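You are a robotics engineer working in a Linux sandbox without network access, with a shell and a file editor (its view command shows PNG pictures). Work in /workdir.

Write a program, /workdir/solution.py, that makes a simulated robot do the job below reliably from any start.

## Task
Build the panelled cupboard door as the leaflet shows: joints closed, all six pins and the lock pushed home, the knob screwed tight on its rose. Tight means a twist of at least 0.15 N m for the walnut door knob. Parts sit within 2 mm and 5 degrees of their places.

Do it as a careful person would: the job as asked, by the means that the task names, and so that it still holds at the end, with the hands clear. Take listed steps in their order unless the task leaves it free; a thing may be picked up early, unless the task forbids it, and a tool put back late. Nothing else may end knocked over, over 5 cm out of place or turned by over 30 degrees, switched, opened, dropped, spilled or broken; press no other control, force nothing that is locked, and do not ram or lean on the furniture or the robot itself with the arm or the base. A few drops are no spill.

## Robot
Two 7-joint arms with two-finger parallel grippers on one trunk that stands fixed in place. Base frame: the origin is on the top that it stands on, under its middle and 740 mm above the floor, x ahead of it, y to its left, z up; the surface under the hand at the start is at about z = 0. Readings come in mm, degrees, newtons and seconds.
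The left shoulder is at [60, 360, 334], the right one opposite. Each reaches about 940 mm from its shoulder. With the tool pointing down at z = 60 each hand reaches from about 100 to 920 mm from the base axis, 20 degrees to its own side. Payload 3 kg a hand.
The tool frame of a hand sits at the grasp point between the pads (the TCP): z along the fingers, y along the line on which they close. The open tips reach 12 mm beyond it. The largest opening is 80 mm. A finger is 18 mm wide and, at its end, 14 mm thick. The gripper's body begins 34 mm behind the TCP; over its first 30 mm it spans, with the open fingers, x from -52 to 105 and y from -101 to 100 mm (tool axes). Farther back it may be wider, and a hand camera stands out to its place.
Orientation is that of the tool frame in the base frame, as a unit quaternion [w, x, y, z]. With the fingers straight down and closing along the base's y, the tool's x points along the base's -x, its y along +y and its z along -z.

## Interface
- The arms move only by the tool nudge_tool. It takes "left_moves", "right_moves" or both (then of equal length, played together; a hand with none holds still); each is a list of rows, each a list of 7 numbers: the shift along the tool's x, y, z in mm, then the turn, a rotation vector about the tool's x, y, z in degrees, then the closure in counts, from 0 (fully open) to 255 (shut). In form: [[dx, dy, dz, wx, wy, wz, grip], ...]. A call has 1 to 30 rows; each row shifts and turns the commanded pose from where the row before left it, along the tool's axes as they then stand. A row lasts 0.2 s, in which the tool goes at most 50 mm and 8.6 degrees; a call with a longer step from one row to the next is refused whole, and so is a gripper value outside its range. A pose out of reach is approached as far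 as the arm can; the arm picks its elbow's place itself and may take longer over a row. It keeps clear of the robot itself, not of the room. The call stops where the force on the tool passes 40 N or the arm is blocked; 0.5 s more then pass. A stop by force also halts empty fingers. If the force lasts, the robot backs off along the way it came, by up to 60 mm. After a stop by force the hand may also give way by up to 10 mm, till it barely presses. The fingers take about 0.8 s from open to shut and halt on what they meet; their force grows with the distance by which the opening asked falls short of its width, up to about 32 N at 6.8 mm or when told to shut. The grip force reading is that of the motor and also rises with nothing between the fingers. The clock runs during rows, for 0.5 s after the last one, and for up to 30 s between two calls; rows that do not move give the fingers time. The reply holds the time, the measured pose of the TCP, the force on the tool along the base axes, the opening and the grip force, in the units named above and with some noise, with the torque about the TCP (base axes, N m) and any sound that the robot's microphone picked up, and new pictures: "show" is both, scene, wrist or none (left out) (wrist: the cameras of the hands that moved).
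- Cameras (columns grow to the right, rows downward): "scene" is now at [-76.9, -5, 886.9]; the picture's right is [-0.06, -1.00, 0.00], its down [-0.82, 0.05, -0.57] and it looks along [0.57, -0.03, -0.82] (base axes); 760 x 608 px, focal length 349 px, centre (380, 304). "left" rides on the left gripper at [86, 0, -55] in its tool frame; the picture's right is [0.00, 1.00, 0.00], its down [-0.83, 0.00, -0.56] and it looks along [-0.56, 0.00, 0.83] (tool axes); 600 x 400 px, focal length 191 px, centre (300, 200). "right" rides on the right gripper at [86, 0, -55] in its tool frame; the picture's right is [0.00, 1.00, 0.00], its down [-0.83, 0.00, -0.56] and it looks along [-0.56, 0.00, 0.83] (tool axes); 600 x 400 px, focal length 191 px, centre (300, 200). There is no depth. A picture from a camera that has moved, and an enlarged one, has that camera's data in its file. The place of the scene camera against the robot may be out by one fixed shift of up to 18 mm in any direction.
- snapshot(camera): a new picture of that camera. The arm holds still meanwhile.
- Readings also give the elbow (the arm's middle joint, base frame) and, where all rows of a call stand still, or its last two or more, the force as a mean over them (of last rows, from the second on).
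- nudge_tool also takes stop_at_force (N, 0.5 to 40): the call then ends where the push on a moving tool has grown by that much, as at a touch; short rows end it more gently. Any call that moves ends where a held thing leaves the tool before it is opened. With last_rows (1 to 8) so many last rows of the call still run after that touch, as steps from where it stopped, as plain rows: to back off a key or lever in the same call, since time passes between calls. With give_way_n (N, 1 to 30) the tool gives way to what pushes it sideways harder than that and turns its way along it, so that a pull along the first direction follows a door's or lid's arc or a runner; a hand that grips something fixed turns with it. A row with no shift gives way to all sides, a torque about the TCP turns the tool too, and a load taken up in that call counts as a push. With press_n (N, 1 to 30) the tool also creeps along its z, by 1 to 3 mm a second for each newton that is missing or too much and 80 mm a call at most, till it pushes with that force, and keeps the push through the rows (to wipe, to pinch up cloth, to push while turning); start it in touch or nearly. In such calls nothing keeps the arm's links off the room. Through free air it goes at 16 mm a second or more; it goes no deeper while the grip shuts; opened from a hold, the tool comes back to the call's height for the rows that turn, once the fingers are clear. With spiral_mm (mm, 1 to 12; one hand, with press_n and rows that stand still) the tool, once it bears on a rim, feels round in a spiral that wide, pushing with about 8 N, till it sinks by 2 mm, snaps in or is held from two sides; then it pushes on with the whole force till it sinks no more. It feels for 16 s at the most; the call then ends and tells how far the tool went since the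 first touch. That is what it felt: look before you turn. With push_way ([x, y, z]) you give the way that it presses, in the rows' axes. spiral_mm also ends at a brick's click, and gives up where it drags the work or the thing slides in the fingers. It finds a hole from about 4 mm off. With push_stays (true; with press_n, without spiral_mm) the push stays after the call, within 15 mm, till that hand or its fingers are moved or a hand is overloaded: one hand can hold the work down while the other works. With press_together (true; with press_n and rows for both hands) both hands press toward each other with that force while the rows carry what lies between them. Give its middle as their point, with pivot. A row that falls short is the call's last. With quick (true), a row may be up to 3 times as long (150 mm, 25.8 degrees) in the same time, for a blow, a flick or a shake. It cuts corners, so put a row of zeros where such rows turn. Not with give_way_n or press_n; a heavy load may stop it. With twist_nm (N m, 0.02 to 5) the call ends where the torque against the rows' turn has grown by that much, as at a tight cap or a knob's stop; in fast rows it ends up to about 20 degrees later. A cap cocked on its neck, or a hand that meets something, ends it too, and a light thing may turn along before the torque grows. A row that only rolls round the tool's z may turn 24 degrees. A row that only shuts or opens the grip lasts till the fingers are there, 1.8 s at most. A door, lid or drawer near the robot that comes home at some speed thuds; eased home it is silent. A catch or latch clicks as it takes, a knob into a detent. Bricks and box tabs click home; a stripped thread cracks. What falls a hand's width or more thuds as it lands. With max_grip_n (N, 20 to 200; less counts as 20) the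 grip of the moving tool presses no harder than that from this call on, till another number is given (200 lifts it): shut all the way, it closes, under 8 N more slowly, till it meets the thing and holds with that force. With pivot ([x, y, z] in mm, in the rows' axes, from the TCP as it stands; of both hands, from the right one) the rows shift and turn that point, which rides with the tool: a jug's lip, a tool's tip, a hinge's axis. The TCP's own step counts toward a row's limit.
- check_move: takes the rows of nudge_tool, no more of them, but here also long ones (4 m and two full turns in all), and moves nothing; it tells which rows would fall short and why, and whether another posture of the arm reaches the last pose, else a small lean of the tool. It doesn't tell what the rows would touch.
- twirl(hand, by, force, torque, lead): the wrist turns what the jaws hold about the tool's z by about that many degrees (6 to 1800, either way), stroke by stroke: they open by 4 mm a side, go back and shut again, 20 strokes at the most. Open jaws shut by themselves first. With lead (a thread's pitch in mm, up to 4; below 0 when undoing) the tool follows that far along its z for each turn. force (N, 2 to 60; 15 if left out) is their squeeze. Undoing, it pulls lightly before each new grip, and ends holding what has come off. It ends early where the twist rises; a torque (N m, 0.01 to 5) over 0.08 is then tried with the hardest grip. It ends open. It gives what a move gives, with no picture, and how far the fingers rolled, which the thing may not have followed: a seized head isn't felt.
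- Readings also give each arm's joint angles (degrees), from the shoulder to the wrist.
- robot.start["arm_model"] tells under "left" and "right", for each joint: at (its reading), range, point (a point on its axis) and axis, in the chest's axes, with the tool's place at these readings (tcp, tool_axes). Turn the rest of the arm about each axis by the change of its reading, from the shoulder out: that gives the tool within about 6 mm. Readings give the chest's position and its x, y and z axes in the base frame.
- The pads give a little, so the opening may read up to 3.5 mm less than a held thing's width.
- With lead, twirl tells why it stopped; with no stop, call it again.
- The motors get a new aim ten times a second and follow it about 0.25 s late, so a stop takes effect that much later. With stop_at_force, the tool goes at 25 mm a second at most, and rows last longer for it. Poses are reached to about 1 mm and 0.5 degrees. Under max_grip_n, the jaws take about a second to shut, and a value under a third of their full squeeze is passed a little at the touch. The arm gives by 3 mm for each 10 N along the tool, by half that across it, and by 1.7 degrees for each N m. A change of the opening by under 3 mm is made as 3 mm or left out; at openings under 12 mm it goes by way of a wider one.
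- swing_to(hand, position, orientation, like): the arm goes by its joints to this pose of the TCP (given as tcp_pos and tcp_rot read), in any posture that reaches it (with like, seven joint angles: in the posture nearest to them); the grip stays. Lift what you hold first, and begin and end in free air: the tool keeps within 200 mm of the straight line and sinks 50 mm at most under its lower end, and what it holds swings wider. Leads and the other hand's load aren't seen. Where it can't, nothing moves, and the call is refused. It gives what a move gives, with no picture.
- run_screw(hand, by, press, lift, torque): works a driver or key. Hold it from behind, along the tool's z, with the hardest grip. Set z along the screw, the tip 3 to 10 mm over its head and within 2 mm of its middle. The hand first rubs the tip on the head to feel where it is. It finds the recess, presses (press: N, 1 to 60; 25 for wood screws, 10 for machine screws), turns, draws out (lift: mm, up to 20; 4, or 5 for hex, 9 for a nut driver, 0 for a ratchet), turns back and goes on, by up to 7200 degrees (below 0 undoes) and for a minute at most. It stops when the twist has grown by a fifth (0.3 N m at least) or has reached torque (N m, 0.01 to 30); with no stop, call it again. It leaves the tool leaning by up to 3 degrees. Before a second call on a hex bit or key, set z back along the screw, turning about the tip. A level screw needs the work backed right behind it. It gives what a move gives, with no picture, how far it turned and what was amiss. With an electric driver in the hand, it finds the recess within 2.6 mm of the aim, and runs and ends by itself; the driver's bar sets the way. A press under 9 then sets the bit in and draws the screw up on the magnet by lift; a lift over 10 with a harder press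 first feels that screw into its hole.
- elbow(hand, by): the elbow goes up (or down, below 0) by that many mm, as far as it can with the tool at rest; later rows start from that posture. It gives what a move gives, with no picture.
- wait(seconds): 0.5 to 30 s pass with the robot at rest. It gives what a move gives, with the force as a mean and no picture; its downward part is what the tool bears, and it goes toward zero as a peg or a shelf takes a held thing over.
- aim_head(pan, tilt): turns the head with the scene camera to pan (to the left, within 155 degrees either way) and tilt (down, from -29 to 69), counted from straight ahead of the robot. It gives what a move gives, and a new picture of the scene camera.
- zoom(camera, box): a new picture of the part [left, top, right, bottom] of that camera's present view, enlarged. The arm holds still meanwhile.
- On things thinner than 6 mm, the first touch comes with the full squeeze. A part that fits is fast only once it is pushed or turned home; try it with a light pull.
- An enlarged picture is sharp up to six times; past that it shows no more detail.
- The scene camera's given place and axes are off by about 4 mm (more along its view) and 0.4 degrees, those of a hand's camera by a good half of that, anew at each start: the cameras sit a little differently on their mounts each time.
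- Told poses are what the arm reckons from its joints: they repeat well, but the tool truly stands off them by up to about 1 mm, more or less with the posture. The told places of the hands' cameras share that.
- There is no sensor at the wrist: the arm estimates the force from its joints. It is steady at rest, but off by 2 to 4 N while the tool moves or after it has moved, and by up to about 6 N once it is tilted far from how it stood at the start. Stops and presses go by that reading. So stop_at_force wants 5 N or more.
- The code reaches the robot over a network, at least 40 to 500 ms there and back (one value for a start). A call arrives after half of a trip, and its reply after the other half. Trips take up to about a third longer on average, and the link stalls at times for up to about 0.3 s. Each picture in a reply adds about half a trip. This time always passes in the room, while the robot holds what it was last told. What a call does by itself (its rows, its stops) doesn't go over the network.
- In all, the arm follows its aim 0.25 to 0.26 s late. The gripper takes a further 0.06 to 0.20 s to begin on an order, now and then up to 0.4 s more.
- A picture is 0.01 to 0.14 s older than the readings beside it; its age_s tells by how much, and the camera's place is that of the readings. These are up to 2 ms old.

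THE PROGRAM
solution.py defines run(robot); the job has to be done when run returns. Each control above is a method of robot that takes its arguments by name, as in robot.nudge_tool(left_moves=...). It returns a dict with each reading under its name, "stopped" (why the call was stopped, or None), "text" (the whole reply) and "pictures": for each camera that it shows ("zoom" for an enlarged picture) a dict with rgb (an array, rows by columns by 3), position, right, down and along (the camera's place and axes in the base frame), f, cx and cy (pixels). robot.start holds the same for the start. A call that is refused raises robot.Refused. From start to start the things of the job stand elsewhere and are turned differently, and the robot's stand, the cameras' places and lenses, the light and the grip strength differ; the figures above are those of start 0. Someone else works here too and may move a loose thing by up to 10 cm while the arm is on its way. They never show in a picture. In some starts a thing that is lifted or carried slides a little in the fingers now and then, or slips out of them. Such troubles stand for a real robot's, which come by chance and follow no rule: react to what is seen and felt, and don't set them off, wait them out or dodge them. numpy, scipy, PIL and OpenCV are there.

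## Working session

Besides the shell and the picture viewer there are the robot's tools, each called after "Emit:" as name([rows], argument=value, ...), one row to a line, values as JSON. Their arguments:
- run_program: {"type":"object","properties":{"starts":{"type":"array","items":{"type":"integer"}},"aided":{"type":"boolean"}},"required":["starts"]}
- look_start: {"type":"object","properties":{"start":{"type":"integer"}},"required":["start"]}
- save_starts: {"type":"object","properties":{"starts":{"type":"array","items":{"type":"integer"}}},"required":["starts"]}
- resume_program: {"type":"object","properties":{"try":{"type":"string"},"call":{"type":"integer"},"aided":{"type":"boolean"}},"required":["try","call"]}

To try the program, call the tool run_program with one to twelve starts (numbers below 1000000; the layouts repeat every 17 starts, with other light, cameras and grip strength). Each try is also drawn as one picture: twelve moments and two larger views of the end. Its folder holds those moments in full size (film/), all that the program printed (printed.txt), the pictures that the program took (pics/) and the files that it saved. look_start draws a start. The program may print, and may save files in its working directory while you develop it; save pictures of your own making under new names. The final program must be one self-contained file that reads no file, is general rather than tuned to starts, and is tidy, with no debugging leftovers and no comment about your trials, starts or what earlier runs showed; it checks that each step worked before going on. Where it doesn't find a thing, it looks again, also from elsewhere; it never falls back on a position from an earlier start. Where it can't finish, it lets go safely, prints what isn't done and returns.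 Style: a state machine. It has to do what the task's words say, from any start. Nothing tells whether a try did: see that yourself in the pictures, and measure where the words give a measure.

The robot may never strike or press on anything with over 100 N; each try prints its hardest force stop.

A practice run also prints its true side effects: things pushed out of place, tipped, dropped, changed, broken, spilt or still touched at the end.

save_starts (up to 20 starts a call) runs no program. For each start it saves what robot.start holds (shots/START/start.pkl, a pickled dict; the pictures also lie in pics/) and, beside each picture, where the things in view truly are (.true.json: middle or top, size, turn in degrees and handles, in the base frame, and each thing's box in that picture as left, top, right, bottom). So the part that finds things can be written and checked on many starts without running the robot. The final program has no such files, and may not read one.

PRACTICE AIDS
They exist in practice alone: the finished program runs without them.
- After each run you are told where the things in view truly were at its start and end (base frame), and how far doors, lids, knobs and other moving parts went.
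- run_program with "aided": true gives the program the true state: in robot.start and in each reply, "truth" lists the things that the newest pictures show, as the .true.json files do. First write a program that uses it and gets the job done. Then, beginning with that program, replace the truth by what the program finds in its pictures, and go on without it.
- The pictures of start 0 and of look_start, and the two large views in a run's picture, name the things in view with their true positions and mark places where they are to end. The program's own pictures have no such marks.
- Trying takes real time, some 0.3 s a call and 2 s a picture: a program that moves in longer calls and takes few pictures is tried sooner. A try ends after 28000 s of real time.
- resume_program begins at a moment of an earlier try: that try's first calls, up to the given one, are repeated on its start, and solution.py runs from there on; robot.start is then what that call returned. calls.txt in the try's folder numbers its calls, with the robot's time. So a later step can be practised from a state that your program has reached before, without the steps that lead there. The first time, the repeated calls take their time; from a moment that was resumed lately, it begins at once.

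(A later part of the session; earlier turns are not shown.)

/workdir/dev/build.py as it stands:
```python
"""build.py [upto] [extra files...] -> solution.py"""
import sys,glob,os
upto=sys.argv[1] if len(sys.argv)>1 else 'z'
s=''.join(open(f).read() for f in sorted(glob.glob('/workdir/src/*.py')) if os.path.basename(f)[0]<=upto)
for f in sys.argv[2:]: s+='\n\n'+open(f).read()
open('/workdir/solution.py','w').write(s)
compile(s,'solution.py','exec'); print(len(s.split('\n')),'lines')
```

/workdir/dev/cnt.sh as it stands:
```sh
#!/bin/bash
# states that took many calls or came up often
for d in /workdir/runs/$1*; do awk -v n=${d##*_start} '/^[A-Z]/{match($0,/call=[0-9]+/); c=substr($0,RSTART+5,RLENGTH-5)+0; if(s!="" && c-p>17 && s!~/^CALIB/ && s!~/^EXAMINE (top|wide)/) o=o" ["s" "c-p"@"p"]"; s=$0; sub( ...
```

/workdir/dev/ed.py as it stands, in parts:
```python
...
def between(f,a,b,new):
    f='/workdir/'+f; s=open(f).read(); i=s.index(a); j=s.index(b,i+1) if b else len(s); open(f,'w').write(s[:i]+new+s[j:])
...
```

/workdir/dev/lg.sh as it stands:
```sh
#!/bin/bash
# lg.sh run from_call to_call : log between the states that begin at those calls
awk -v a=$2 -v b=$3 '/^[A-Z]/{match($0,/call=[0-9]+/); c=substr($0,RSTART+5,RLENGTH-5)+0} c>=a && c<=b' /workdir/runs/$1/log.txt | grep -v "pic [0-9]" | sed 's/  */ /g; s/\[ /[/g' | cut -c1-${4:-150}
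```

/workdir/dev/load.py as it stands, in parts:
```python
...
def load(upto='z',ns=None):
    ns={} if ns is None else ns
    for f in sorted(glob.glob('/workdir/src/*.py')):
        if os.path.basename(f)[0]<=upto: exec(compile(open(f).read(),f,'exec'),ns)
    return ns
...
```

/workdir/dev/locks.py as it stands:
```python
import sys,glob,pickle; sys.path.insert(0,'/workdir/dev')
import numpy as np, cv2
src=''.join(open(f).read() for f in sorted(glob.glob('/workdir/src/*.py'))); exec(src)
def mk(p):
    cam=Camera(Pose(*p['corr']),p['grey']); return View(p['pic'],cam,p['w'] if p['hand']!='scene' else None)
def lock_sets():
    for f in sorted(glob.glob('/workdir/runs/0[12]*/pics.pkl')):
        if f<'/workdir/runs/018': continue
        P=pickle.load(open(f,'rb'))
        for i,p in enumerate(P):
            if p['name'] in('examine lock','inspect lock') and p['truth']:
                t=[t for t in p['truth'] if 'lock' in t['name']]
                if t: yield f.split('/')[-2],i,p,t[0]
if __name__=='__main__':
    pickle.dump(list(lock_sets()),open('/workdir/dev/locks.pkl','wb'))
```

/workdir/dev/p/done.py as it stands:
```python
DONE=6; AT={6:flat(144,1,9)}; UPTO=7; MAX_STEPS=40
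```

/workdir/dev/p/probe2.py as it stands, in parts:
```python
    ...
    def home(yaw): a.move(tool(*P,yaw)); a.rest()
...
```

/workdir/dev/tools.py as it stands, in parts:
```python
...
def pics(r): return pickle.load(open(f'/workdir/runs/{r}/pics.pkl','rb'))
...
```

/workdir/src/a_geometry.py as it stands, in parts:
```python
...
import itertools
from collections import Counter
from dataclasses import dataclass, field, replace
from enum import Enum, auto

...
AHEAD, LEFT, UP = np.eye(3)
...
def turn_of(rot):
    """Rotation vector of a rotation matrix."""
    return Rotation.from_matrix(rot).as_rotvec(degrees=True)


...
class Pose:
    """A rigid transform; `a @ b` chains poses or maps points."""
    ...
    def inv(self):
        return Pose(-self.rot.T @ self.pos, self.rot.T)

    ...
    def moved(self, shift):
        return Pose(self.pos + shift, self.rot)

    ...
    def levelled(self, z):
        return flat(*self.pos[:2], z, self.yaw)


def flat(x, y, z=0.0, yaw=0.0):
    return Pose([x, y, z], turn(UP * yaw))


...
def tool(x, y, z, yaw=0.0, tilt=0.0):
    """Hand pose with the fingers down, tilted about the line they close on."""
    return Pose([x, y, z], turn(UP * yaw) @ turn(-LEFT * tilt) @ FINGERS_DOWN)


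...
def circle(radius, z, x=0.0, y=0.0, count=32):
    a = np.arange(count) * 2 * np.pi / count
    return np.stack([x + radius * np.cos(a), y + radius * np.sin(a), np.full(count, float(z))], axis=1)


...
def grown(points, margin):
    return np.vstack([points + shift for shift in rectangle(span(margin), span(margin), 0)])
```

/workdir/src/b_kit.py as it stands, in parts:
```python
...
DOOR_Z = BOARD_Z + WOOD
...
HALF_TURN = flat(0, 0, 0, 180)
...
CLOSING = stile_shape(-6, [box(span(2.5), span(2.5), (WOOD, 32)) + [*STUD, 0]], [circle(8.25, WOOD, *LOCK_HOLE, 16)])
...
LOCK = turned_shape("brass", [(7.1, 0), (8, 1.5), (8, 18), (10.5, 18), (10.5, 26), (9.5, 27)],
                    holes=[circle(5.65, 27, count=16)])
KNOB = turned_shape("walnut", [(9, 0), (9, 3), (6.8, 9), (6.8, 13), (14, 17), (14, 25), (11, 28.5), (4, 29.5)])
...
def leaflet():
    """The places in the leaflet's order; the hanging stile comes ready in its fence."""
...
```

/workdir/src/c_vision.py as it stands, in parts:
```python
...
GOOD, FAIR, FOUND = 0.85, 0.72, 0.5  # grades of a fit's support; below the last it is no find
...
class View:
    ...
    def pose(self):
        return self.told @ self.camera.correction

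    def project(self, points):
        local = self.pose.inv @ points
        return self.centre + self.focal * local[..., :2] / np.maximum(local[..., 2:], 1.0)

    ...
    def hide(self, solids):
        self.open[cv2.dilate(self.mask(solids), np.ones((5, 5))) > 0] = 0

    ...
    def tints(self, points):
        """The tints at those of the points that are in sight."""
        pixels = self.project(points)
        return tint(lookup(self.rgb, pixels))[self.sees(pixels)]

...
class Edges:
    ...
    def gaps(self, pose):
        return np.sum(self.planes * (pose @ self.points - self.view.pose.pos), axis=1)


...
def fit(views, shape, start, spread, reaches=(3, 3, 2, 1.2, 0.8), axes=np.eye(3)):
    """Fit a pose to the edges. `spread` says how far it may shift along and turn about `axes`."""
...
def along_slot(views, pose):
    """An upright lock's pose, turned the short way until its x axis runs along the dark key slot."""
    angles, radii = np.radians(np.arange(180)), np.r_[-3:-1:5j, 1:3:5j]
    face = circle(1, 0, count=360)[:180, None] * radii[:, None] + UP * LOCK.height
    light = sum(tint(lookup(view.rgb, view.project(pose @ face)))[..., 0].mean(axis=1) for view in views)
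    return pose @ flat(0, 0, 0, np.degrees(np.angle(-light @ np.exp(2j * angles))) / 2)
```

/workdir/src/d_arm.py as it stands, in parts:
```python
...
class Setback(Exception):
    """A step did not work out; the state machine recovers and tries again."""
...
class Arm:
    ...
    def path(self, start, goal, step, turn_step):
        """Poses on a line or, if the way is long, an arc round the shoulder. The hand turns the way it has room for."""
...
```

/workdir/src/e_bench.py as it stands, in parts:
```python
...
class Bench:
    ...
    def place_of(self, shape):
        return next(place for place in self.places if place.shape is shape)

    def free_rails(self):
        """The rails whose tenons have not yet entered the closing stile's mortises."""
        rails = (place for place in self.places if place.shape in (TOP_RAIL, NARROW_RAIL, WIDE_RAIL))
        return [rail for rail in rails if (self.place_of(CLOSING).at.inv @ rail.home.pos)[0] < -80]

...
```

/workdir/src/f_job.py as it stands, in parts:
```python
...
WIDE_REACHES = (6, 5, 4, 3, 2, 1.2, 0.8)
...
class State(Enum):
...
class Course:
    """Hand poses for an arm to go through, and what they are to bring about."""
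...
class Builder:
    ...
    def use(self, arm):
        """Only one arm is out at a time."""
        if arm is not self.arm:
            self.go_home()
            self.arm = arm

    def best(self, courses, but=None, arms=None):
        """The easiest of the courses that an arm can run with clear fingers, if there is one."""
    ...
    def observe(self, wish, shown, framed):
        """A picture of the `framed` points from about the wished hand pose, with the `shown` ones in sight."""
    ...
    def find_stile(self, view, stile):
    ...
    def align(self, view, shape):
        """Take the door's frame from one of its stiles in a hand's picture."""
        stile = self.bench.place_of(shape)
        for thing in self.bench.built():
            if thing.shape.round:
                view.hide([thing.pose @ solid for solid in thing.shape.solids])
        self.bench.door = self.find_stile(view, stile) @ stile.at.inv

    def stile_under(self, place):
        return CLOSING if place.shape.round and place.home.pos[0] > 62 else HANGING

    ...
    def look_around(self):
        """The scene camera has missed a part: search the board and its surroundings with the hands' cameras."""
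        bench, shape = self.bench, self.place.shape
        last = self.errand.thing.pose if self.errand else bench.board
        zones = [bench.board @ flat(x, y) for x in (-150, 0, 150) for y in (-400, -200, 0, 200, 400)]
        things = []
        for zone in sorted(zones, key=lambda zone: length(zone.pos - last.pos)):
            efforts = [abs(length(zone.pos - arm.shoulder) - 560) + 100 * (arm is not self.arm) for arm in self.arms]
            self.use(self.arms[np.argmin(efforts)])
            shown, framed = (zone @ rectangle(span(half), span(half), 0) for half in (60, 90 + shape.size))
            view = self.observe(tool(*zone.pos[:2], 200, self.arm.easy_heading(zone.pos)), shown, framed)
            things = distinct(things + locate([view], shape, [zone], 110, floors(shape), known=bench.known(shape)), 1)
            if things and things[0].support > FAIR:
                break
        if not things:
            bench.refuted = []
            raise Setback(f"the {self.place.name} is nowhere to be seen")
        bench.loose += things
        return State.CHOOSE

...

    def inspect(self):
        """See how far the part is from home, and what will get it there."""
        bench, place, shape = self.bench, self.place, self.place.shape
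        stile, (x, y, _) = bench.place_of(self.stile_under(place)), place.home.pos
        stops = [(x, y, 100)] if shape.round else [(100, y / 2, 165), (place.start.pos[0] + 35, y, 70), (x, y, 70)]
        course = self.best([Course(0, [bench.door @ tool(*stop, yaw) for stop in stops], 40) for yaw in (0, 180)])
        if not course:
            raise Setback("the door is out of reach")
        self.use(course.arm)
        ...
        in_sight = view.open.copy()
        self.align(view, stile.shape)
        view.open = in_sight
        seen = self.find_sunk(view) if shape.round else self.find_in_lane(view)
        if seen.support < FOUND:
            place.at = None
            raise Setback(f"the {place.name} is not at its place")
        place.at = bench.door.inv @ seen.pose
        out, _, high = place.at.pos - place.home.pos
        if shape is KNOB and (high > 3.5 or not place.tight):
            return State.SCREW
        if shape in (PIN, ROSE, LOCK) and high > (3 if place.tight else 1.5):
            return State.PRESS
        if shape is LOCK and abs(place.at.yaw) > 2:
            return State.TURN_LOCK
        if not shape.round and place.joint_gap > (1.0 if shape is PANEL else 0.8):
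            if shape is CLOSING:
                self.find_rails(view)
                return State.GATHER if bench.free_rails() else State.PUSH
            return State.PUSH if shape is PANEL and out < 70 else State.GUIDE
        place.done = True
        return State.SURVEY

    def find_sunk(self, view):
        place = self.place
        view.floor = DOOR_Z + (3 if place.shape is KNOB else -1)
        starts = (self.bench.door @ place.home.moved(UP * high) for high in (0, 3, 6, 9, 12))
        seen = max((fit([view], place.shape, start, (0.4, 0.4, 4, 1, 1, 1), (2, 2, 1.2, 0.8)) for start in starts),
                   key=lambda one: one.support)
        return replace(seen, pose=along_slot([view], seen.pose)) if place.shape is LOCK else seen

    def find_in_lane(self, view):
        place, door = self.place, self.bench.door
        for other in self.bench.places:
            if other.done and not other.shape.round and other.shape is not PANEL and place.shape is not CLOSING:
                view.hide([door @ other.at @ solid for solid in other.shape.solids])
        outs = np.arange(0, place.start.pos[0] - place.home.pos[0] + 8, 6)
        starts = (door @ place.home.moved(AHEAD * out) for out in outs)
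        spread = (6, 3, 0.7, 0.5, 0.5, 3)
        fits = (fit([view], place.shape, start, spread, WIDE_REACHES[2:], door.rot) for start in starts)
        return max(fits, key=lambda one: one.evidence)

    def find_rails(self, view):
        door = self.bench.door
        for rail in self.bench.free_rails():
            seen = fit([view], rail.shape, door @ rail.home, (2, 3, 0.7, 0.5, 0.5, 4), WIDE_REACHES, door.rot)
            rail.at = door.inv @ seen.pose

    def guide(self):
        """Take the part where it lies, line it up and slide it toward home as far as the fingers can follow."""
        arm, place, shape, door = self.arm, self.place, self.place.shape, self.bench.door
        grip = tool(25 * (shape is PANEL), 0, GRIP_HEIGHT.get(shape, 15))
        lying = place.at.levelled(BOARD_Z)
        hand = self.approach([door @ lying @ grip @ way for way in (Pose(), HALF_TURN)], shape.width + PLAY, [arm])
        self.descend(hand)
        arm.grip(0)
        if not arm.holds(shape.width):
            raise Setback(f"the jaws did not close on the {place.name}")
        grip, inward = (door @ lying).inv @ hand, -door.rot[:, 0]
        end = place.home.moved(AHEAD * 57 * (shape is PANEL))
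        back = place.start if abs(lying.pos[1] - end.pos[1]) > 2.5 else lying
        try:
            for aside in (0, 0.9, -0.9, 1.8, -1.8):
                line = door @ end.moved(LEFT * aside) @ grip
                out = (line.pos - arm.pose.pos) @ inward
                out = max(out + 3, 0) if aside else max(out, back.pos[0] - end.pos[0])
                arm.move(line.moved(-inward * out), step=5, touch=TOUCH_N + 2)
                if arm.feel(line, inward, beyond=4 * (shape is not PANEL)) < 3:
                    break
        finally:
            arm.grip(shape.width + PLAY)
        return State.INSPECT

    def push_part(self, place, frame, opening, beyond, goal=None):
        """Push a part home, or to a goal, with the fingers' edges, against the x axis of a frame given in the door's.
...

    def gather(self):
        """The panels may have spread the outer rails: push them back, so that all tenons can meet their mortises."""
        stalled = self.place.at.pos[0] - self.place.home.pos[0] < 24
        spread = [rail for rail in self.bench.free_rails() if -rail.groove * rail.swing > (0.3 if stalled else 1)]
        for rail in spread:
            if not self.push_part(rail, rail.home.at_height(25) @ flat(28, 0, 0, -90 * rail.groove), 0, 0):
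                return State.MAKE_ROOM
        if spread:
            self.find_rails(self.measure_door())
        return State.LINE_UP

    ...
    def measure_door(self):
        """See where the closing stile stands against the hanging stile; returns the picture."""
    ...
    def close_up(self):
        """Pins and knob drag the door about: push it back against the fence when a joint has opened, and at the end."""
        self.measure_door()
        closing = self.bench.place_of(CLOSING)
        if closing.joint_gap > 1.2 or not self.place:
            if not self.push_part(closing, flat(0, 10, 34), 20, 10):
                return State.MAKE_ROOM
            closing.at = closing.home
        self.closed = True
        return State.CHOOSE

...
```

View /workdir/tmp/s.png

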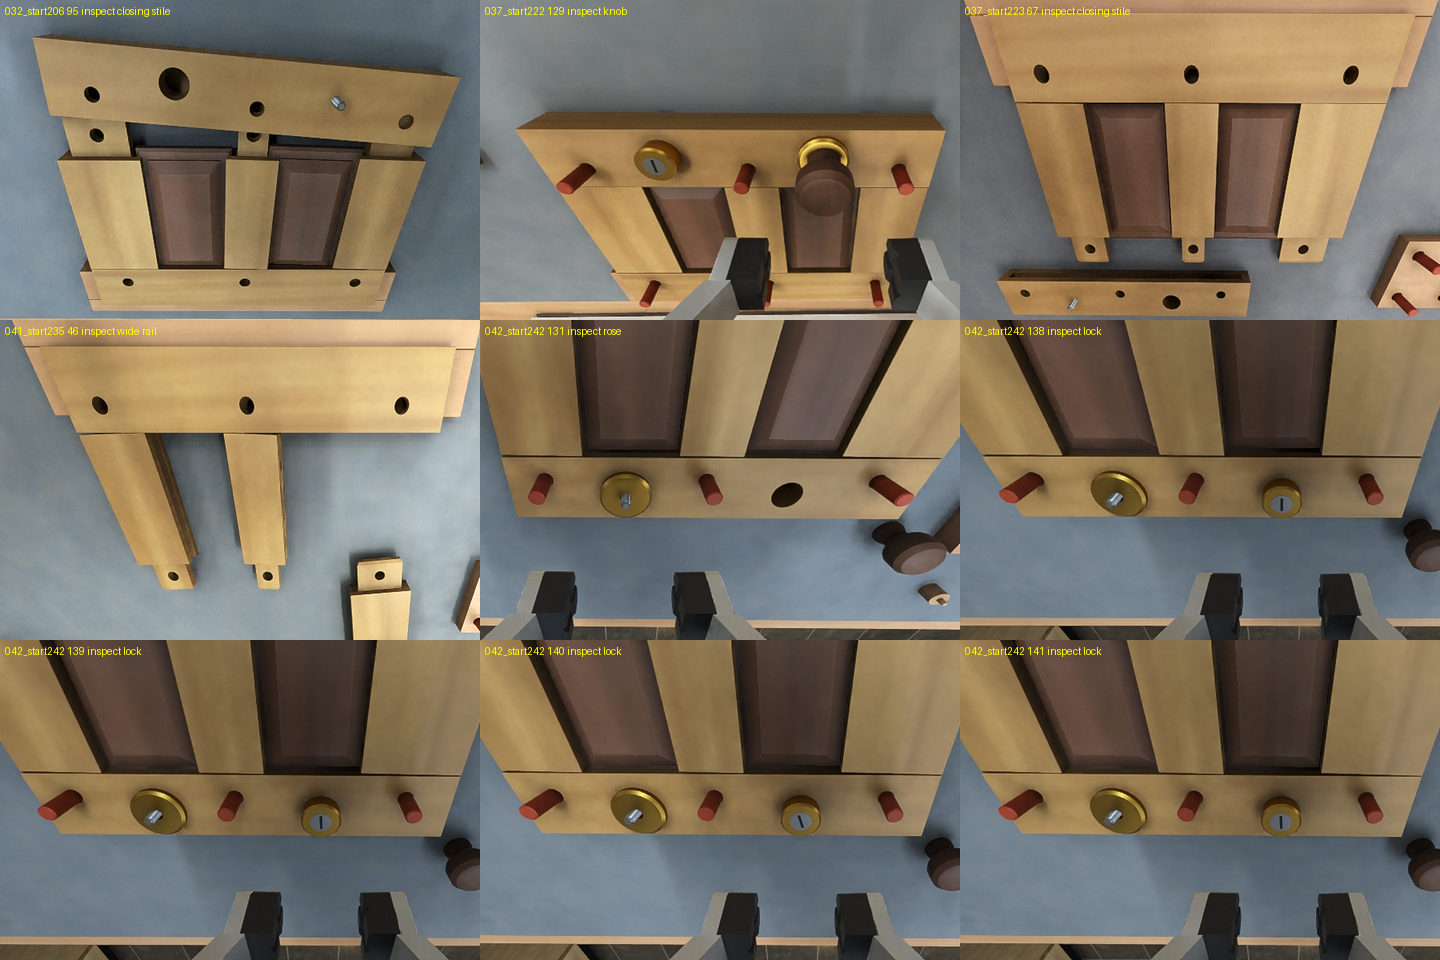

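```bash
cd /workdir/dev && cat > sunk.py <<'E'
from locks import *
np.set_printoptions(precision=2,suppress=True,linewidth=200)
P=pickle.load(open('/workdir/runs/042_start242/pics.pkl','rb'))
pl={p.name:p for p in leaflet()}; ims=[]
for i in (131,138,141,142):
    p=P[i]; v=mk(p); door=Pose(*p['door']); place=pl[p['name'][8:]]
    s=fit([v],CLOSING,door@flat(124,0,9),(4,4,1.5,.5,.5,2),WIDE_REACHES); door=s.pose.levelled(s.pose.pos[2])@flat(-124,0,-9)
    v.floor=28
    f=max((fit([v],place.shape,door@place.home.moved(UP*h),(0.4,0.4,4,1,1,1),(2,2,1.2,.8)) for h in (0,3,6,9,12)),key=lambda f:f.support)
    g=max((fit([v],place.shape,door@place.home.moved(UP*h),(2,2,4,1,1,1),(2,2,1.2,.8)) for h in (0,3,6,9,12)),key=lambda f:f.support)
    t=[t for t in p['truth'] if place.name in t['name']][0]
    print(i,s.support,f.support,(door.inv@f.pose).pos,g.support,(door.inv@g.pose).pos,'true',(door.inv@np.array(t['centre'],float))[:2],t['yaw'],'grey',p['grey'], 'corr',p['corr'][0])
    c=v.project(f.pose@place.shape.middle); K=6; x0,y0=int(c[0]-40),int(c[1]-40)
    im=cv2.resize(np.asarray(p['pic']['rgb'])[y0:y0+80,x0:x0+80,::-1],None,fx=K,fy=K,interpolation=cv2.INTER_CUBIC).copy()
    for e in f.edges:
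        for q,st,gp in zip(v.project(f.pose@e.points),e.strength,e.gaps(f.pose)):
            cv2.circle(im,tuple(((q-[x0,y0]+.5)*K).astype(int)),3,(0,255,0) if st>.4 and abs(gp)<.6 else (0,0,255) if abs(gp)>=.6 else (255,0,0),-1)
    ims.append(im)
    top=f.pose@circle(8 if place.name=='lock' else 10,place.shape.height); print('  tints',np.median(v.tints(top),axis=0)-p['grey'])
cv2.imwrite('/workdir/tmp/s.png',np.vstack([np.hstack(ims[:2]),np.hstack(ims[2:])]))
E
python3 sunk.py
```

```text
131 0.8592396389891379 0.8890685492806795 [126.93 -46.99  29.14] 0.8820993729992216 [126.25 -46.98  29.99] true [126.37 -47.07] 92.0 grey [ 4.81 -0.14 -0.08] corr [-0.02  1.8   5.26]
  tints [-0.36  0.95  0.06]
138 0.7791293506145405 0.9709230328423688 [126.95  39.92  11.39] 0.9708129407794726 [126.92  39.84  11.38] true [126.94  39.27] -90.0 grey [ 4.81 -0.14 -0.08] corr [-0.02  1.8   5.26]
  tints [-0.4   0.95  0.06]
141 0.7657090796156575 0.9888558039236667 [126.95  39.99  11.06] 0.9887890956809653 [126.79  39.97  11.19] true [127.19  40.02] -89.0 grey [ 4.81 -0.14 -0.08] corr [-0.02  1.8   5.26]
  tints [-0.39  0.95  0.06]
142 0.7489200736694721 0.9903833973826494 [126.95  39.98  11.2 ] 0.9900114753582894 [126.82  39.96  11.32] true [126.74  40.  ] -41.0 grey [ 4.81 -0.14 -0.08] corr [-0.02  1.8   5.26]
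  tints [-0.45  0.95  0.06]
```

View /workdir/tmp/s.png

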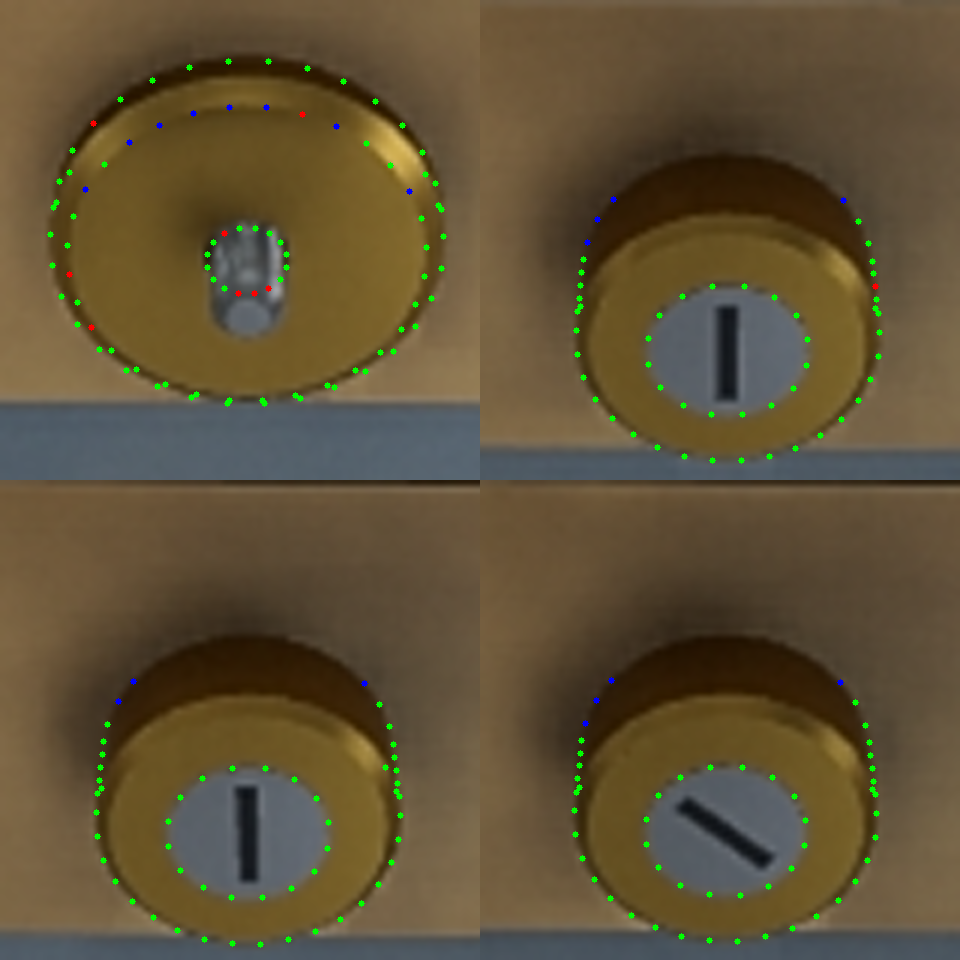

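```bash
cd /workdir && dev/lg.sh 042_start242 620 740 150 | grep "^[A-Z]\|true\|fit CLOS\|door moved" | grep -v "^CHOOSE\|^SURVEY\|^GRASP\|^SET_DOWN" | tail -42; cd dev; cat > sunk2.py <<'E'
from locks import *
np.set_printoptions(precision=2,suppress=True,linewidth=200)
P=pickle.load(open('/workdir/runs/042_start242/pics.pkl','rb'))
L=leaflet(); ims=[]
for i in (141,):
    p=P[i]; v=mk(p); door=Pose(*p['door'])
    for q in L[7:15]: v.hide([door@q.home@s for s in q.shape.solids])
    f=fit([v],CLOSING,door@flat(124,0,9),(4,4,1.5,.5,.5,2),WIDE_REACHES); print(f.support,(door.inv@f.pose).pos,f.pose.tilt,turn_of((door.inv@f.pose).rot))
    K=2; im=cv2.resize(np.asarray(p['pic']['rgb'])[...,::-1],None,fx=K,fy=K,interpolation=cv2.INTER_CUBIC).copy()
    for e in f.edges:
        for q,st,gp in zip(v.project(f.pose@e.points),e.strength,e.gaps(f.pose)):
            cv2.circle(im,tuple(((q+.5)*K).astype(int)),2,(0,255,0) if st>.4 and abs(gp)<.6 else (0,0,255) if abs(gp)>=.6 else (255,0,0),-1)
cv2.imwrite('/workdir/tmp/s.png',im[200:640])
E
python3 sunk2.py
```

```text
 true [232.3 202. ] z[19.0, 23.0] y0 t0
CARRY rose t=911 call=643
 true [125.7 -46.1] z[55.0, 60.0] y2 t1
 true [125.7 -46.1] z[55.0, 60.0] y2 t1
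 fit CLOSING 0.88/129[124.2 1.6 9.7 y0.0 t0]
 door moved [-0.1 -0.1 -0.2 y0.0 t0] now [439.3 -6.7 -0.4 y-0.1 t0]
INSPECT rose t=930 call=657
 true [127.7 -46.1] z[29.0, 33.0] y2 t0
 fit CLOSING 0.90/149[124.2 1.6 9.7 y0.0 t0]
 door moved [1.0 -1.0 0.2 y0.2 t0] now [440.3 -7.7 -0.2 y0.1 t0]
EXAMINE lock t=940 call=667
 true [185.5 420.4] z[9.0, 36.0] y-135 t0
 true [185.5 420.4] z[9.0, 36.0] y-135 t0
CARRY lock t=956 call=679
 true [127.8 39.5] z[54.0, 81.0] y180 t0
 true [127.8 39.5] z[54.0, 82.0] y180 t0
 fit CLOSING 0.94/151[124.2 1.6 9.7 y0.0 t0]
 door moved [-0.0 -0.0 0.2 y0.0 t0] now [440.3 -7.8 0.0 y0.1 t0]
INSPECT lock t=979 call=694
 true [127.8 40.5] z[11.0, 38.0] y180 t0
 fit CLOSING 0.90/124[124.2 1.6 9.7 y0.0 t0]
 door moved [0.5 0.1 -0.1 y-0.3 t0] now [440.7 -7.6 -0.1 y-0.1 t0]
TURN_LOCK lock t=981 call=698
INSPECT lock t=988 call=705
 true [127.2 40.9] z[11.0, 38.0] y-178 t0
 fit CLOSING 0.91/126[124.2 1.6 9.7 y0.0 t0]
 door moved [-0.2 -0.5 0.1 y-0.1 t0] now [440.6 -8.2 0.0 y-0.2 t0]
TURN_LOCK lock t=990 call=709
INSPECT lock t=998 call=716
 true [127.3 40.6] z[11.0, 38.0] y-164 t0
 fit CLOSING 0.90/124[124.2 1.6 9.7 y0.0 t0]
 door moved [0.1 -0.8 0.1 y-0.0 t0] now [440.6 -9.0 0.1 y-0.2 t0]
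TURN_LOCK lock t=1000 call=720
INSPECT lock t=1008 call=727
 true [127.2 41.5] z[11.0, 38.0] y-179 t0
 fit CLOSING 0.90/122[124.2 1.6 9.7 y0.0 t0]
 door moved [-0.3 -0.1 -0.2 y-0.1 t0] now [440.4 -9.0 -0.1 y-0.3 t0]
TURN_LOCK lock t=1010 call=731
INSPECT lock t=1019 call=738
 true [127.4 40.7] z[11.0, 38.0] y-131 t0
 fit CLOSING 0.88/119[124.2 1.6 9.7 y0.0 t0]
 door moved [0.3 -0.4 0.0 y-0.2 t0] now [440.6 -9.4 -0.1 y-0.5 t0]
0.8924443752764304 [123.97   1.45   9.43] 0.050171388568806784 [-0.02 -0.05 -0.03]
```

View /workdir/tmp/s.png

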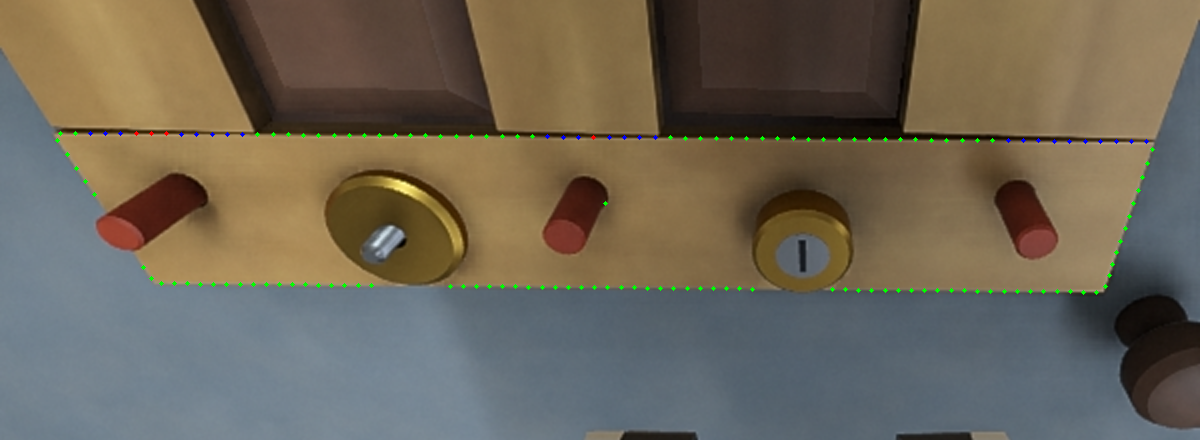

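```bash
cd /workdir && python3 - <<'E'
import sys; sys.path.insert(0,'/workdir/dev'); from ed import *
sub(A,'from collections import Counter\n','from collections import Counter\nfrom contextlib import suppress\n')
sub(F,'''        """Take the door's frame from one of its stiles in a hand's picture."""''','''        """Take the door's frame from one of its stiles in a hand's picture, so that the places on it lie true."""''')
sub(F,'''        self.bench.door = self.find_stile(view, stile) @ stile.at.inv
''','''        self.bench.door = self.find_stile(view, stile) @ stile.home.inv
        stile.at = stile.home
''')
between(F,'    def inspect(self):','        out, _, high =','''    def look_at_place(self, wish):
        """The part's fit at or near its place, in the door's frame."""
        bench, place, shape = self.bench, self.place, self.place.shape
        stile = bench.place_of(self.stile_under(place))
        part = bench.door @ np.vstack([pose @ shape.corners for pose in (place.home, place.at)])
        both = np.vstack([part, bench.door @ stile.at @ stile.shape.corners])
        view = self.observe(wish, part if shape.round else both, grown(both, 10))
        in_sight = view.open.copy()
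        self.align(view, stile.shape)
        view.open = in_sight
        seen = self.find_sunk(view) if shape.round else self.find_in_lane(view)
        return replace(seen, pose=bench.door.inv @ seen.pose)

    def inspect(self):
        """See how far the part is from home, if need be from two sides, and what will get it there."""
        bench, place, shape, (x, y, _) = self.bench, self.place, self.place.shape, self.place.home.pos
        stops = [(x, y, 100)] if shape.round else [(100, y / 2, 165), (place.start.pos[0] + 35, y, 70), (x, y, 70)]
        course = self.best([Course(0, [bench.door @ tool(*stop, yaw) for stop in stops], 40) for yaw in (0, 180)])
        if not course:
            raise Setback("the door is out of reach")
        self.use(course.arm)
        seen = self.look_at_place(course.hands[0])
        if seen.support < FAIR:
            with suppress(Setback):
                seen = max(seen, self.look_at_place(course.hands[0] @ HALF_TURN), key=lambda one: one.support)
        if seen.support < FOUND:
            place.at = None
            raise Setback(f"the {place.name} is not at its place")
        place.at = seen.pose
''')
sub(F,'''                self.find_rails(view)
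                return''','''                return''')
between(F,'    def find_sunk(self, view):','    def find_in_lane(','''    def find_sunk(self, view):
        place, door = self.place, self.bench.door
        view.floor = DOOR_Z + (3 if place.shape is KNOB else -1)
        starts = (door @ place.home.moved(UP * high) for high in (0, 3, 6, 9, 12))
        spread = (0.4, 1.5, 4, 1, 1, 1)
        fits = (fit([view], place.shape, start, spread, (2, 2, 1.2, 0.8), door.rot) for start in starts)
        seen = max(fits, key=lambda one: one.support)
        return replace(seen, pose=along_slot([view], seen.pose)) if place.shape is LOCK else seen

''')
between(F,'    def find_rails(self, view):','    def guide(self):','')
sub(F,'''    def gather(self):
        """The panels may have spread the outer rails: push them back, so that all tenons can meet their mortises."""
''','''    def measure_rails(self):
        view, door = self.measure_door(), self.bench.door
        for rail in self.bench.free_rails():
            seen = fit([view], rail.shape, door @ rail.home, (2, 3, 0.7, 0.5, 0.5, 4), WIDE_REACHES, door.rot)
            rail.at = door.inv @ seen.pose

    def gather(self):
        """The panels may have spread the outer rails: push them back, so that all tenons can meet their mortises."""
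        self.measure_rails()
''')
sub(F,'self.find_rails(self.measure_door())','self.measure_rails()')
sub(F,'''        if closing.joint_gap > 1.2 or not self.place:
            if not self.push_part(closing, flat(0, 10, 34), 20, 10):
                return State.MAKE_ROOM
            closing.at = closing.home
''','''        if (closing.joint_gap > 1.2 or not self.place) and not self.push_part(closing, flat(0, 10, 34), 20, 10):
            return State.MAKE_ROOM
''')
sub(F,'''            bench.refuted = []
''','''            bench.refuted, self.place.at = [], self.place.start  # it may lie at its place after all
''')
E
sed -n '/    def measure_door/,/    # -- When things/p' src/f_job.py; awk 'length>120{print substr(FILENAME,5,1)FNR":"$0}' src/*.py
```

```text
    def measure_door(self):
        """See where the closing stile stands against the hanging stile; returns the picture."""
        bench, closing = self.bench, self.bench.place_of(CLOSING)
        stops = [(100, 0, 175), (160, 0, 70), (124, -125, 70), (124, 125, 70)]
        course = self.best([Course(0, [bench.door @ tool(*stop, yaw) for stop in stops], 40) for yaw in (0, 180)])
        self.use(course.arm if course else self.arm)
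        both = bench.door @ np.vstack([HANGING.corners, closing.at @ CLOSING.corners])
        view = self.observe(course.hands[0] if course else bench.door @ tool(*stops[0]), both, grown(both, 10))
        self.align(view, HANGING)
        closing.at = bench.door.inv @ self.find_stile(view, closing)
        return view

    def close_up(self):
        """Pins and knob drag the door about: push it back against the fence when a joint has opened, and at the end."""
        self.measure_door()
        closing = self.bench.place_of(CLOSING)
        if (closing.joint_gap > 1.2 or not self.place) and not self.push_part(closing, flat(0, 10, 34), 20, 10):
            return State.MAKE_ROOM
        self.closed = True
        return State.CHOOSE

    def square_up(self):
        """The joints have some play: push the closing stile along until the door is square."""
        self.measure_door()
        aside = self.bench.place_of(CLOSING).at.pos[1]
        self.square = abs(aside) < 0.6
        if self.square:
            return State.FINISH
        return State.SQUARE_UP if self.shift_stile(-aside) else State.MAKE_ROOM

    # -- When things go wrong, and at the end ---------------------------------
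```

```bash
cd /workdir && python3 - <<'E'
import sys; sys.path.insert(0,'/workdir/dev'); from ed import *
sub(F,'''        bench, place, shape, (x, y, _) = self.bench, self.place, self.place.shape, self.place.home.pos
''','''        bench, place, shape = self.bench, self.place, self.place.shape
        x, y, _ = place.home.pos
''')
E
echo 'DONE=15; AT={15:flat(127,-47,33)}; MAX_STEPS=20
_b=Builder.__init__
def _i(s,r):
    _b(s,r); s.bench.places[15].tight=True
Builder.__init__=_i' > dev/p/done.py; python3 dev/build.py z dev/p/log.py dev/p/done.py
```

```text
1945 lines
```

Emit:
resume_program(try="042_start242", call=832, aided=true)

```text
start 242: the program ran to its end; ended at 1417 s after 83 calls; force stops 0; side effects: none; picture: runs/043_start242/film.png
truly, at the start (base frame, mm): top door rail middle [423.0, -322.0, 19.0], turned 164.0 degrees; narrow door rail middle [480.0, -190.0, 19.0], turned 88.0 degrees; wide door rail middle [550.0, -411.0, 19.0], turned -175.0 degrees; raised walnut panel middle [426.0, 188.0, 19.0], turned -92.0 degrees; raised walnut panel middle [409.0, 313.0, 19.0], turned 107.0 degrees; closing stile middle [628.0, -59.0, 25.0], turned 97.0 degrees; red joint pin middle [562.0, 175.0, 29.0], turned 90.0 degrees; red joint pin middle [562.0, 217.0, 29.0], turned 90.0 degrees; red joint pin middle [562.0, 259.0, 29.0], turned 90.0 degrees; red joint pin middle [604.0, 175.0, 29.0], turned 90.0 degrees; red joint pin middle [604.0, 217.0, 29.0], turned 90.0 degrees; red joint pin middle [604.0, 259.0, 29.0], turned 90.0 degrees; brass lock barrel middle [625.0, 413.0, 23.0], turned -45.0 degrees; brass knob rose middle [672.0, 195.0, 21.0], turned 90.0 degrees; walnut door knob middle [610.0, 127.0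, 24.0], turned 168.0 degrees; cupboard door kit board middle [550.0, -5.0, 12.0], turned 90.0 degrees
truly, at the end (base frame, mm): top door rail middle [501.0, -94.0, 19.0], turned 90.0 degrees; narrow door rail middle [501.0, -10.0, 19.0], turned 90.0 degrees; wide door rail middle [501.0, 79.0, 19.0], turned 90.0 degrees; raised walnut panel middle [501.0, -51.0, 19.0], turned -91.0 degrees; raised walnut panel middle [502.0, 29.0, 19.0], turned 90.0 degrees; closing stile middle [563.0, -5.0, 25.0], turned 90.0 degrees; red joint pin middle [445.0, 79.0, 29.0], turned 56.0 degrees; red joint pin middle [445.0, -10.0, 29.0], turned 56.0 degrees; red joint pin middle [445.0, -94.0, 29.0], turned 89.0 degrees; red joint pin middle [557.0, -10.0, 29.0], turned 57.0 degrees; red joint pin middle [557.0, -94.0, 29.0], turned 56.0 degrees; red joint pin middle [557.0, 79.0, 29.0], turned 56.0 degrees; brass lock barrel middle [566.0, 34.0, 25.0], turned -85.0 degrees; brass knob rose middle [566.0, -52.0, 31.0], turned 92.0 degrees; walnut door knob middle [565.0, -52.0, 48.0], turned 114.0 degrees
The door is built.
real 75 cpu 6
```

```bash
cd /workdir && dev/lg.sh 043_start242 38 200 130 | grep -v "#\|cpu\|loc "
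```

```text
SURVEY t=1360 call=38
CHOOSE t=1360 call=40
INSPECT knob t=1360 call=40
 true [126.8 -48.5] z[33.0, 62.0] y24 t0
 fit CLOSING 0.84/105[124.0 0.0 9.0 y0.0 t0]
 fit KNOB 0.93/91[126.9 -47.0 32.2 y-0.0 t0] 0.93/91[126.9 -47.0 32.2 y-0.0 t0]
 door moved [1.2 -0.8 0.3 y-0.1 t0] now [442.5 -5.7 0.3 y-1.3 t0]
 at [126.9 -47.0 32.2 y-0.0 t0] done
SURVEY knob t=1366 call=44
CHOOSE knob t=1371 call=48
CLOSE_UP t=1371 call=48
 fit HANGING 0.93/146[0.0 0.0 9.0 y0.0 t0]
 fit CLOSING 0.81/99[124.9 -1.0 9.3 y-0.1 t0]
 door moved [-0.6 0.4 -0.5 y0.2 t0] now [441.9 -5.3 -0.2 y-1.1 t0]
 closing at [124.9 -1.0 9.3 y-0.1 t0]
CHOOSE t=1387 call=59
SQUARE_UP t=1387 call=59
 fit HANGING 0.84/128[0.0 0.0 9.0 y0.0 t0]
 fit CLOSING 0.81/99[124.5 -1.9 9.6 y-0.0 t0]
 door moved [-2.7 -0.3 0.1 y1.2 t0] now [439.2 -5.5 -0.1 y0.1 t0]
 closing at [124.5 -1.9 9.6 y-0.0 t0]
SQUARE_UP t=1402 call=71
 fit HANGING 0.91/132[0.0 0.0 9.0 y-0.0 t0]
 fit CLOSING 0.81/105[124.8 -0.0 9.3 y0.1 t0]
 door moved [-0.2 0.2 -0.3 y0.0 t0] now [439.0 -5.3 -0.4 y0.1 t0]
 closing at [124.8 -0.0 9.3 y0.1 t0]
FINISH t=1406 call=75
```

```bash
cd /workdir && python3 dev/build.py z dev/p/log.py && sed -i 's/        if seen.support < FAIR:/        if True:/' solution.py && grep -c "if True:" solution.py
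```

```text
1938 lines
1
```

Emit:
run_program(starts=[242,248,264], aided=true)

```text
start 242: the program ran to its end; ended at 1497 s after 934 calls; force stops 0; side effects: none; picture: runs/044_start242/film.png
truly, at the start (base frame, mm): top door rail middle [423.0, -322.0, 19.0], turned 164.0 degrees; narrow door rail middle [480.0, -190.0, 19.0], turned 88.0 degrees; wide door rail middle [550.0, -411.0, 19.0], turned -175.0 degrees; raised walnut panel middle [426.0, 188.0, 19.0], turned -92.0 degrees; raised walnut panel middle [409.0, 313.0, 19.0], turned 107.0 degrees; closing stile middle [628.0, -59.0, 25.0], turned 97.0 degrees; red joint pin middle [562.0, 175.0, 29.0], turned 90.0 degrees; red joint pin middle [562.0, 217.0, 29.0], turned 90.0 degrees; red joint pin middle [562.0, 259.0, 29.0], turned 90.0 degrees; red joint pin middle [604.0, 175.0, 29.0], turned 90.0 degrees; red joint pin middle [604.0, 217.0, 29.0], turned 90.0 degrees; red joint pin middle [604.0, 259.0, 29.0], turned 90.0 degrees; brass lock barrel middle [625.0, 413.0, 23.0], turned -45.0 degrees; brass knob rose middle [672.0, 195.0, 21.0], turned 90.0 degrees; walnut door knob middle [610.0, 127.0, 24.0], turned 168.0 degrees; cupboard door kit board middle [550.0, -5.0, 12.0], turned 90.0 degrees
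truly, at the end (base frame, mm): top door rail middle [501.0, -94.0, 19.0], turned 90.0 degrees; narrow door rail middle [501.0, -10.0, 19.0], turned 90.0 degrees; wide door rail middle [501.0, 79.0, 19.0], turned 90.0 degrees; raised walnut panel middle [501.0, -49.0, 19.0], turned -90.0 degrees; raised walnut panel middle [501.0, 31.0, 19.0], turned 91.0 degrees; closing stile middle [563.0, -5.0, 25.0], turned 90.0 degrees; red joint pin middle [445.0, -94.0, 29.0], turned 57.0 degrees; red joint pin middle [557.0, -94.0, 29.0], turned 56.0 degrees; red joint pin middle [445.0, -10.0, 29.0], turned 57.0 degrees; red joint pin middle [445.0, 79.0, 29.0], turned 56.0 degrees; red joint pin middle [557.0, -10.0, 29.0], turned 57.0 degrees; red joint pin middle [557.0, 79.0, 29.0], turned 56.0 degrees; brass lock barrel middle [566.0, 35.0, 25.0], turned -91.0 degrees; brass knob rose middle [566.0, -52.0, 31.0], turned 92.0 degrees; walnut door knob middle [565.0, -52.0, 48.0], turned -125.0 degrees
The door is built.
GUIDE upper panel: the jaws did not close on the uppe @241 
INSPECT upper panel: the upper panel is not at its plac @257 
real 1195 cpu 119

start 248: the program ran to its end; ended at 1213 s after 787 calls; force stops 0; side effects: none; picture: runs/044_start248/film.png
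truly, at the start (base frame, mm): top door rail middle [430.0, -417.0, 19.0], turned -87.0 degrees; narrow door rail middle [430.0, -340.0, 19.0], turned 88.0 degrees; wide door rail middle [413.0, -527.0, 19.0], turned 109.0 degrees; raised walnut panel middle [408.0, 45.0, 19.0], turned 93.0 degrees; raised walnut panel middle [369.0, 150.0, 19.0], turned -125.0 degrees; closing stile middle [578.0, -280.0, 25.0], turned 94.0 degrees; red joint pin middle [512.0, 25.0, 29.0], turned 90.0 degrees; red joint pin middle [512.0, 67.0, 29.0], turned 90.0 degrees; red joint pin middle [512.0, 109.0, 29.0], turned 90.0 degrees; red joint pin middle [554.0, 25.0, 29.0], turned 90.0 degrees; red joint pin middle [554.0, 67.0, 29.0], turned 90.0 degrees; red joint pin middle [554.0, 109.0, 29.0], turned 90.0 degrees; brass lock barrel middle [463.0, 213.0, 23.0], turned 52.0 degrees; brass knob rose middle [622.0, 45.0, 21.0], turned 90.0 degrees; walnut door knob middle [521.0, 216.0, 24.0], turned -179.0 degrees; cupboard door kit board middle [500.0, -155.0, 12.0], turned 90.0 degrees
truly, at the end (base frame, mm): top door rail middle [451.0, -244.0, 19.0], turned 90.0 degrees; narrow door rail middle [451.0, -160.0, 19.0], turned 90.0 degrees; wide door rail middle [451.0, -71.0, 19.0], turned 90.0 degrees; raised walnut panel middle [451.0, -201.0, 19.0], turned 89.0 degrees; raised walnut panel middle [452.0, -121.0, 19.0], turned -90.0 degrees; closing stile middle [513.0, -155.0, 25.0], turned 90.0 degrees; red joint pin middle [507.0, -71.0, 29.0], turned 101.0 degrees; red joint pin middle [395.0, -160.0, 29.0], turned 56.0 degrees; red joint pin middle [395.0, -71.0, 29.0], turned 79.0 degrees; red joint pin middle [395.0, -244.0, 29.0], turned 56.0 degrees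; red joint pin middle [507.0, -160.0, 29.0], turned 57.0 degrees; red joint pin middle [507.0, -244.0, 29.0], turned 56.0 degrees; brass lock barrel middle [516.0, -115.0, 25.0], turned 89.0 degrees; brass knob rose middle [515.0, -202.0, 31.0], turned 58.0 degrees; walnut door knob middle [515.0, -202.0, 48.0], turned 95.0 degrees; hanging stile middle [389.0, -155.0, 19.0], turned 90.0 degrees
The door is built.
real 1007 cpu 105

start 264: the program ran to its end; ended at 1395 s after 868 calls; force stops 0; side effects: none; picture: runs/044_start264/film.png
truly, at the start (base frame, mm): top door rail middle [272.0, -146.0, 19.0], turned 41.0 degrees; narrow door rail middle [311.0, -85.0, 19.0], turned 43.0 degrees; wide door rail middle [177.0, -168.0, 19.0], turned -138.0 degrees; raised walnut panel middle [568.0, 203.0, 19.0], turned 48.0 degrees; raised walnut panel middle [642.0, 277.0, 19.0], turned 41.0 degrees; closing stile middle [397.0, -241.0, 25.0], turned 67.0 degrees; red joint pin middle [627.0, 116.0, 29.0], turned 45.0 degrees; red joint pin middle [657.0, 145.0, 29.0], turned 45.0 degrees; red joint pin middle [687.0, 175.0, 29.0], turned 45.0 degrees; red joint pin middle [657.0, 86.0, 29.0], turned 45.0 degrees; red joint pin middle [687.0, 116.0, 29.0], turned 45.0 degrees; red joint pin middle [716.0, 145.0, 29.0], turned 45.0 degrees; brass lock barrel middle [613.0, 56.0, 23.0], turned -43.0 degrees; brass knob rose middle [719.0, 52.0, 21.0], turned 45.0 degrees; walnut door knob middle [747.0, 224.0, 24.0], turned -113.0 degrees; cupboard door leaflet middle [239.0, 173.0, 133.0], turned 41.0 degrees
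truly, at the end (base frame, mm): top door rail middle [394.0, -32.0, 19.0], turned 45.0 degrees; narrow door rail middle [453.0, 28.0, 19.0], turned 45.0 degrees; wide door rail middle [516.0, 91.0, 19.0], turned 45.0 degrees; raised walnut panel middle [481.0, 56.0, 19.0], turned 45.0 degrees; raised walnut panel middle [425.0, 0.0, 19.0], turned 45.0 degrees; closing stile middle [500.0, -12.0, 25.0], turned 45.0 degrees; red joint pin middle [413.0, 67.0, 29.0], turned 11.0 degrees; red joint pin middle [555.0, 51.0, 29.0], turned 11.0 degrees; red joint pin middle [492.0, -12.0, 29.0], turned 12.0 degrees; red joint pin middle [433.0, -71.0, 29.0], turned 11.0 degrees; red joint pin middle [354.0, 8.0, 29.0], turned 11.0 degrees; red joint pin middle [477.0, 130.0, 29.0], turned 11.0 degrees; brass lock barrel middle [530.0, 14.0, 25.0], turned 46.0 degrees; brass knob rose middle [469.0, -47.0, 31.0], turned 48.0 degrees; walnut door knob middle [468.0, -47.0, 48.0], turned -172.0 degrees; cupboard door leaflet middle [239.0, 173.0, 133.0], turned 41.0 degrees
The door is built.
real 1138 cpu 114
```

```bash
cd /workdir; dev/cnt.sh 044; for r in runs/044*; do echo $r; awk '/^[A-Z]/{if(s~/^INSPECT/) printf "%s:%d%s ", s2, n, f; s=$1; s2=$2 $3; sub(/t=.*/,"",s2); n=0; f=""} /pic [0-9]/{n++} /    fit /{f="("$3")"; sub(/\/.*/,")",f)}' $r/log.txt; echo; done
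```

```text
242: [GATHER closing stile 21@448] {GATHER closing stile x3} {LINE_UP closing stile x3}
248: {SQUARE_UP  x3}
264:
runs/044_start242
narrowrail:2(1.00) narrowrail:2(1.00) toprail:2(1.00) toprail:2(1.00) widerail:2(1.00) widerail:2(1.00) upperpanel:2(1.00) upperpanel:2(0.18) upperpanel:2(1.00) upperpanel:2(0.95) upperpanel:2(0.96) upperpanel:2(1.00) lowerpanel:2(0.98) lowerpanel:2(0.97) lowerpanel:2(1.00) closingstile:2(1.00) closingstile:2(1.00) closingstile:2(1.00) closingstile:2(0.87) pin1:2(1.00) pin2:2(1.00) pin3:2(1.00) pin4:2(1.00) pin5:2(1.00) pin6:2(1.00) rose:2(0.93) lock:2(0.98) knob:2(0.95) 
runs/044_start248
narrowrail:2(1.00) narrowrail:2(1.00) toprail:2(1.00) toprail:2(1.00) widerail:2(1.00) widerail:2(1.00) upperpanel:2(0.96) upperpanel:2(1.00) upperpanel:2(1.00) lowerpanel:2(1.00) lowerpanel:2(1.00) lowerpanel:2(1.00) closingstile:2(1.00) closingstile:2(0.87) pin1:2(1.00) pin2:2(1.00) pin3:2(1.00) pin4:2(1.00) pin5:2(1.00) pin6:2(1.00) rose:2(0.89) lock:2(0.98) knob:2(0.94) 
runs/044_start264
narrowrail:2(1.00) narrowrail:2(1.00) narrowrail:2(1.00) toprail:2(1.00) toprail:2(1.00) widerail:2(1.00) widerail:2(1.00) upperpanel:2(1.00) upperpanel:2(0.95) upperpanel:2(1.00) lowerpanel:2(1.00) lowerpanel:2(0.98) lowerpanel:2(1.00) closingstile:2(1.00) closingstile:2(1.00) closingstile:2(0.87) pin1:2(1.00) pin2:2(1.00) pin3:2(0.98) pin4:2(0.98) pin5:2(1.00) pin6:2(1.00) rose:2(0.88) lock:2(0.92) knob:2(0.96) 
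```

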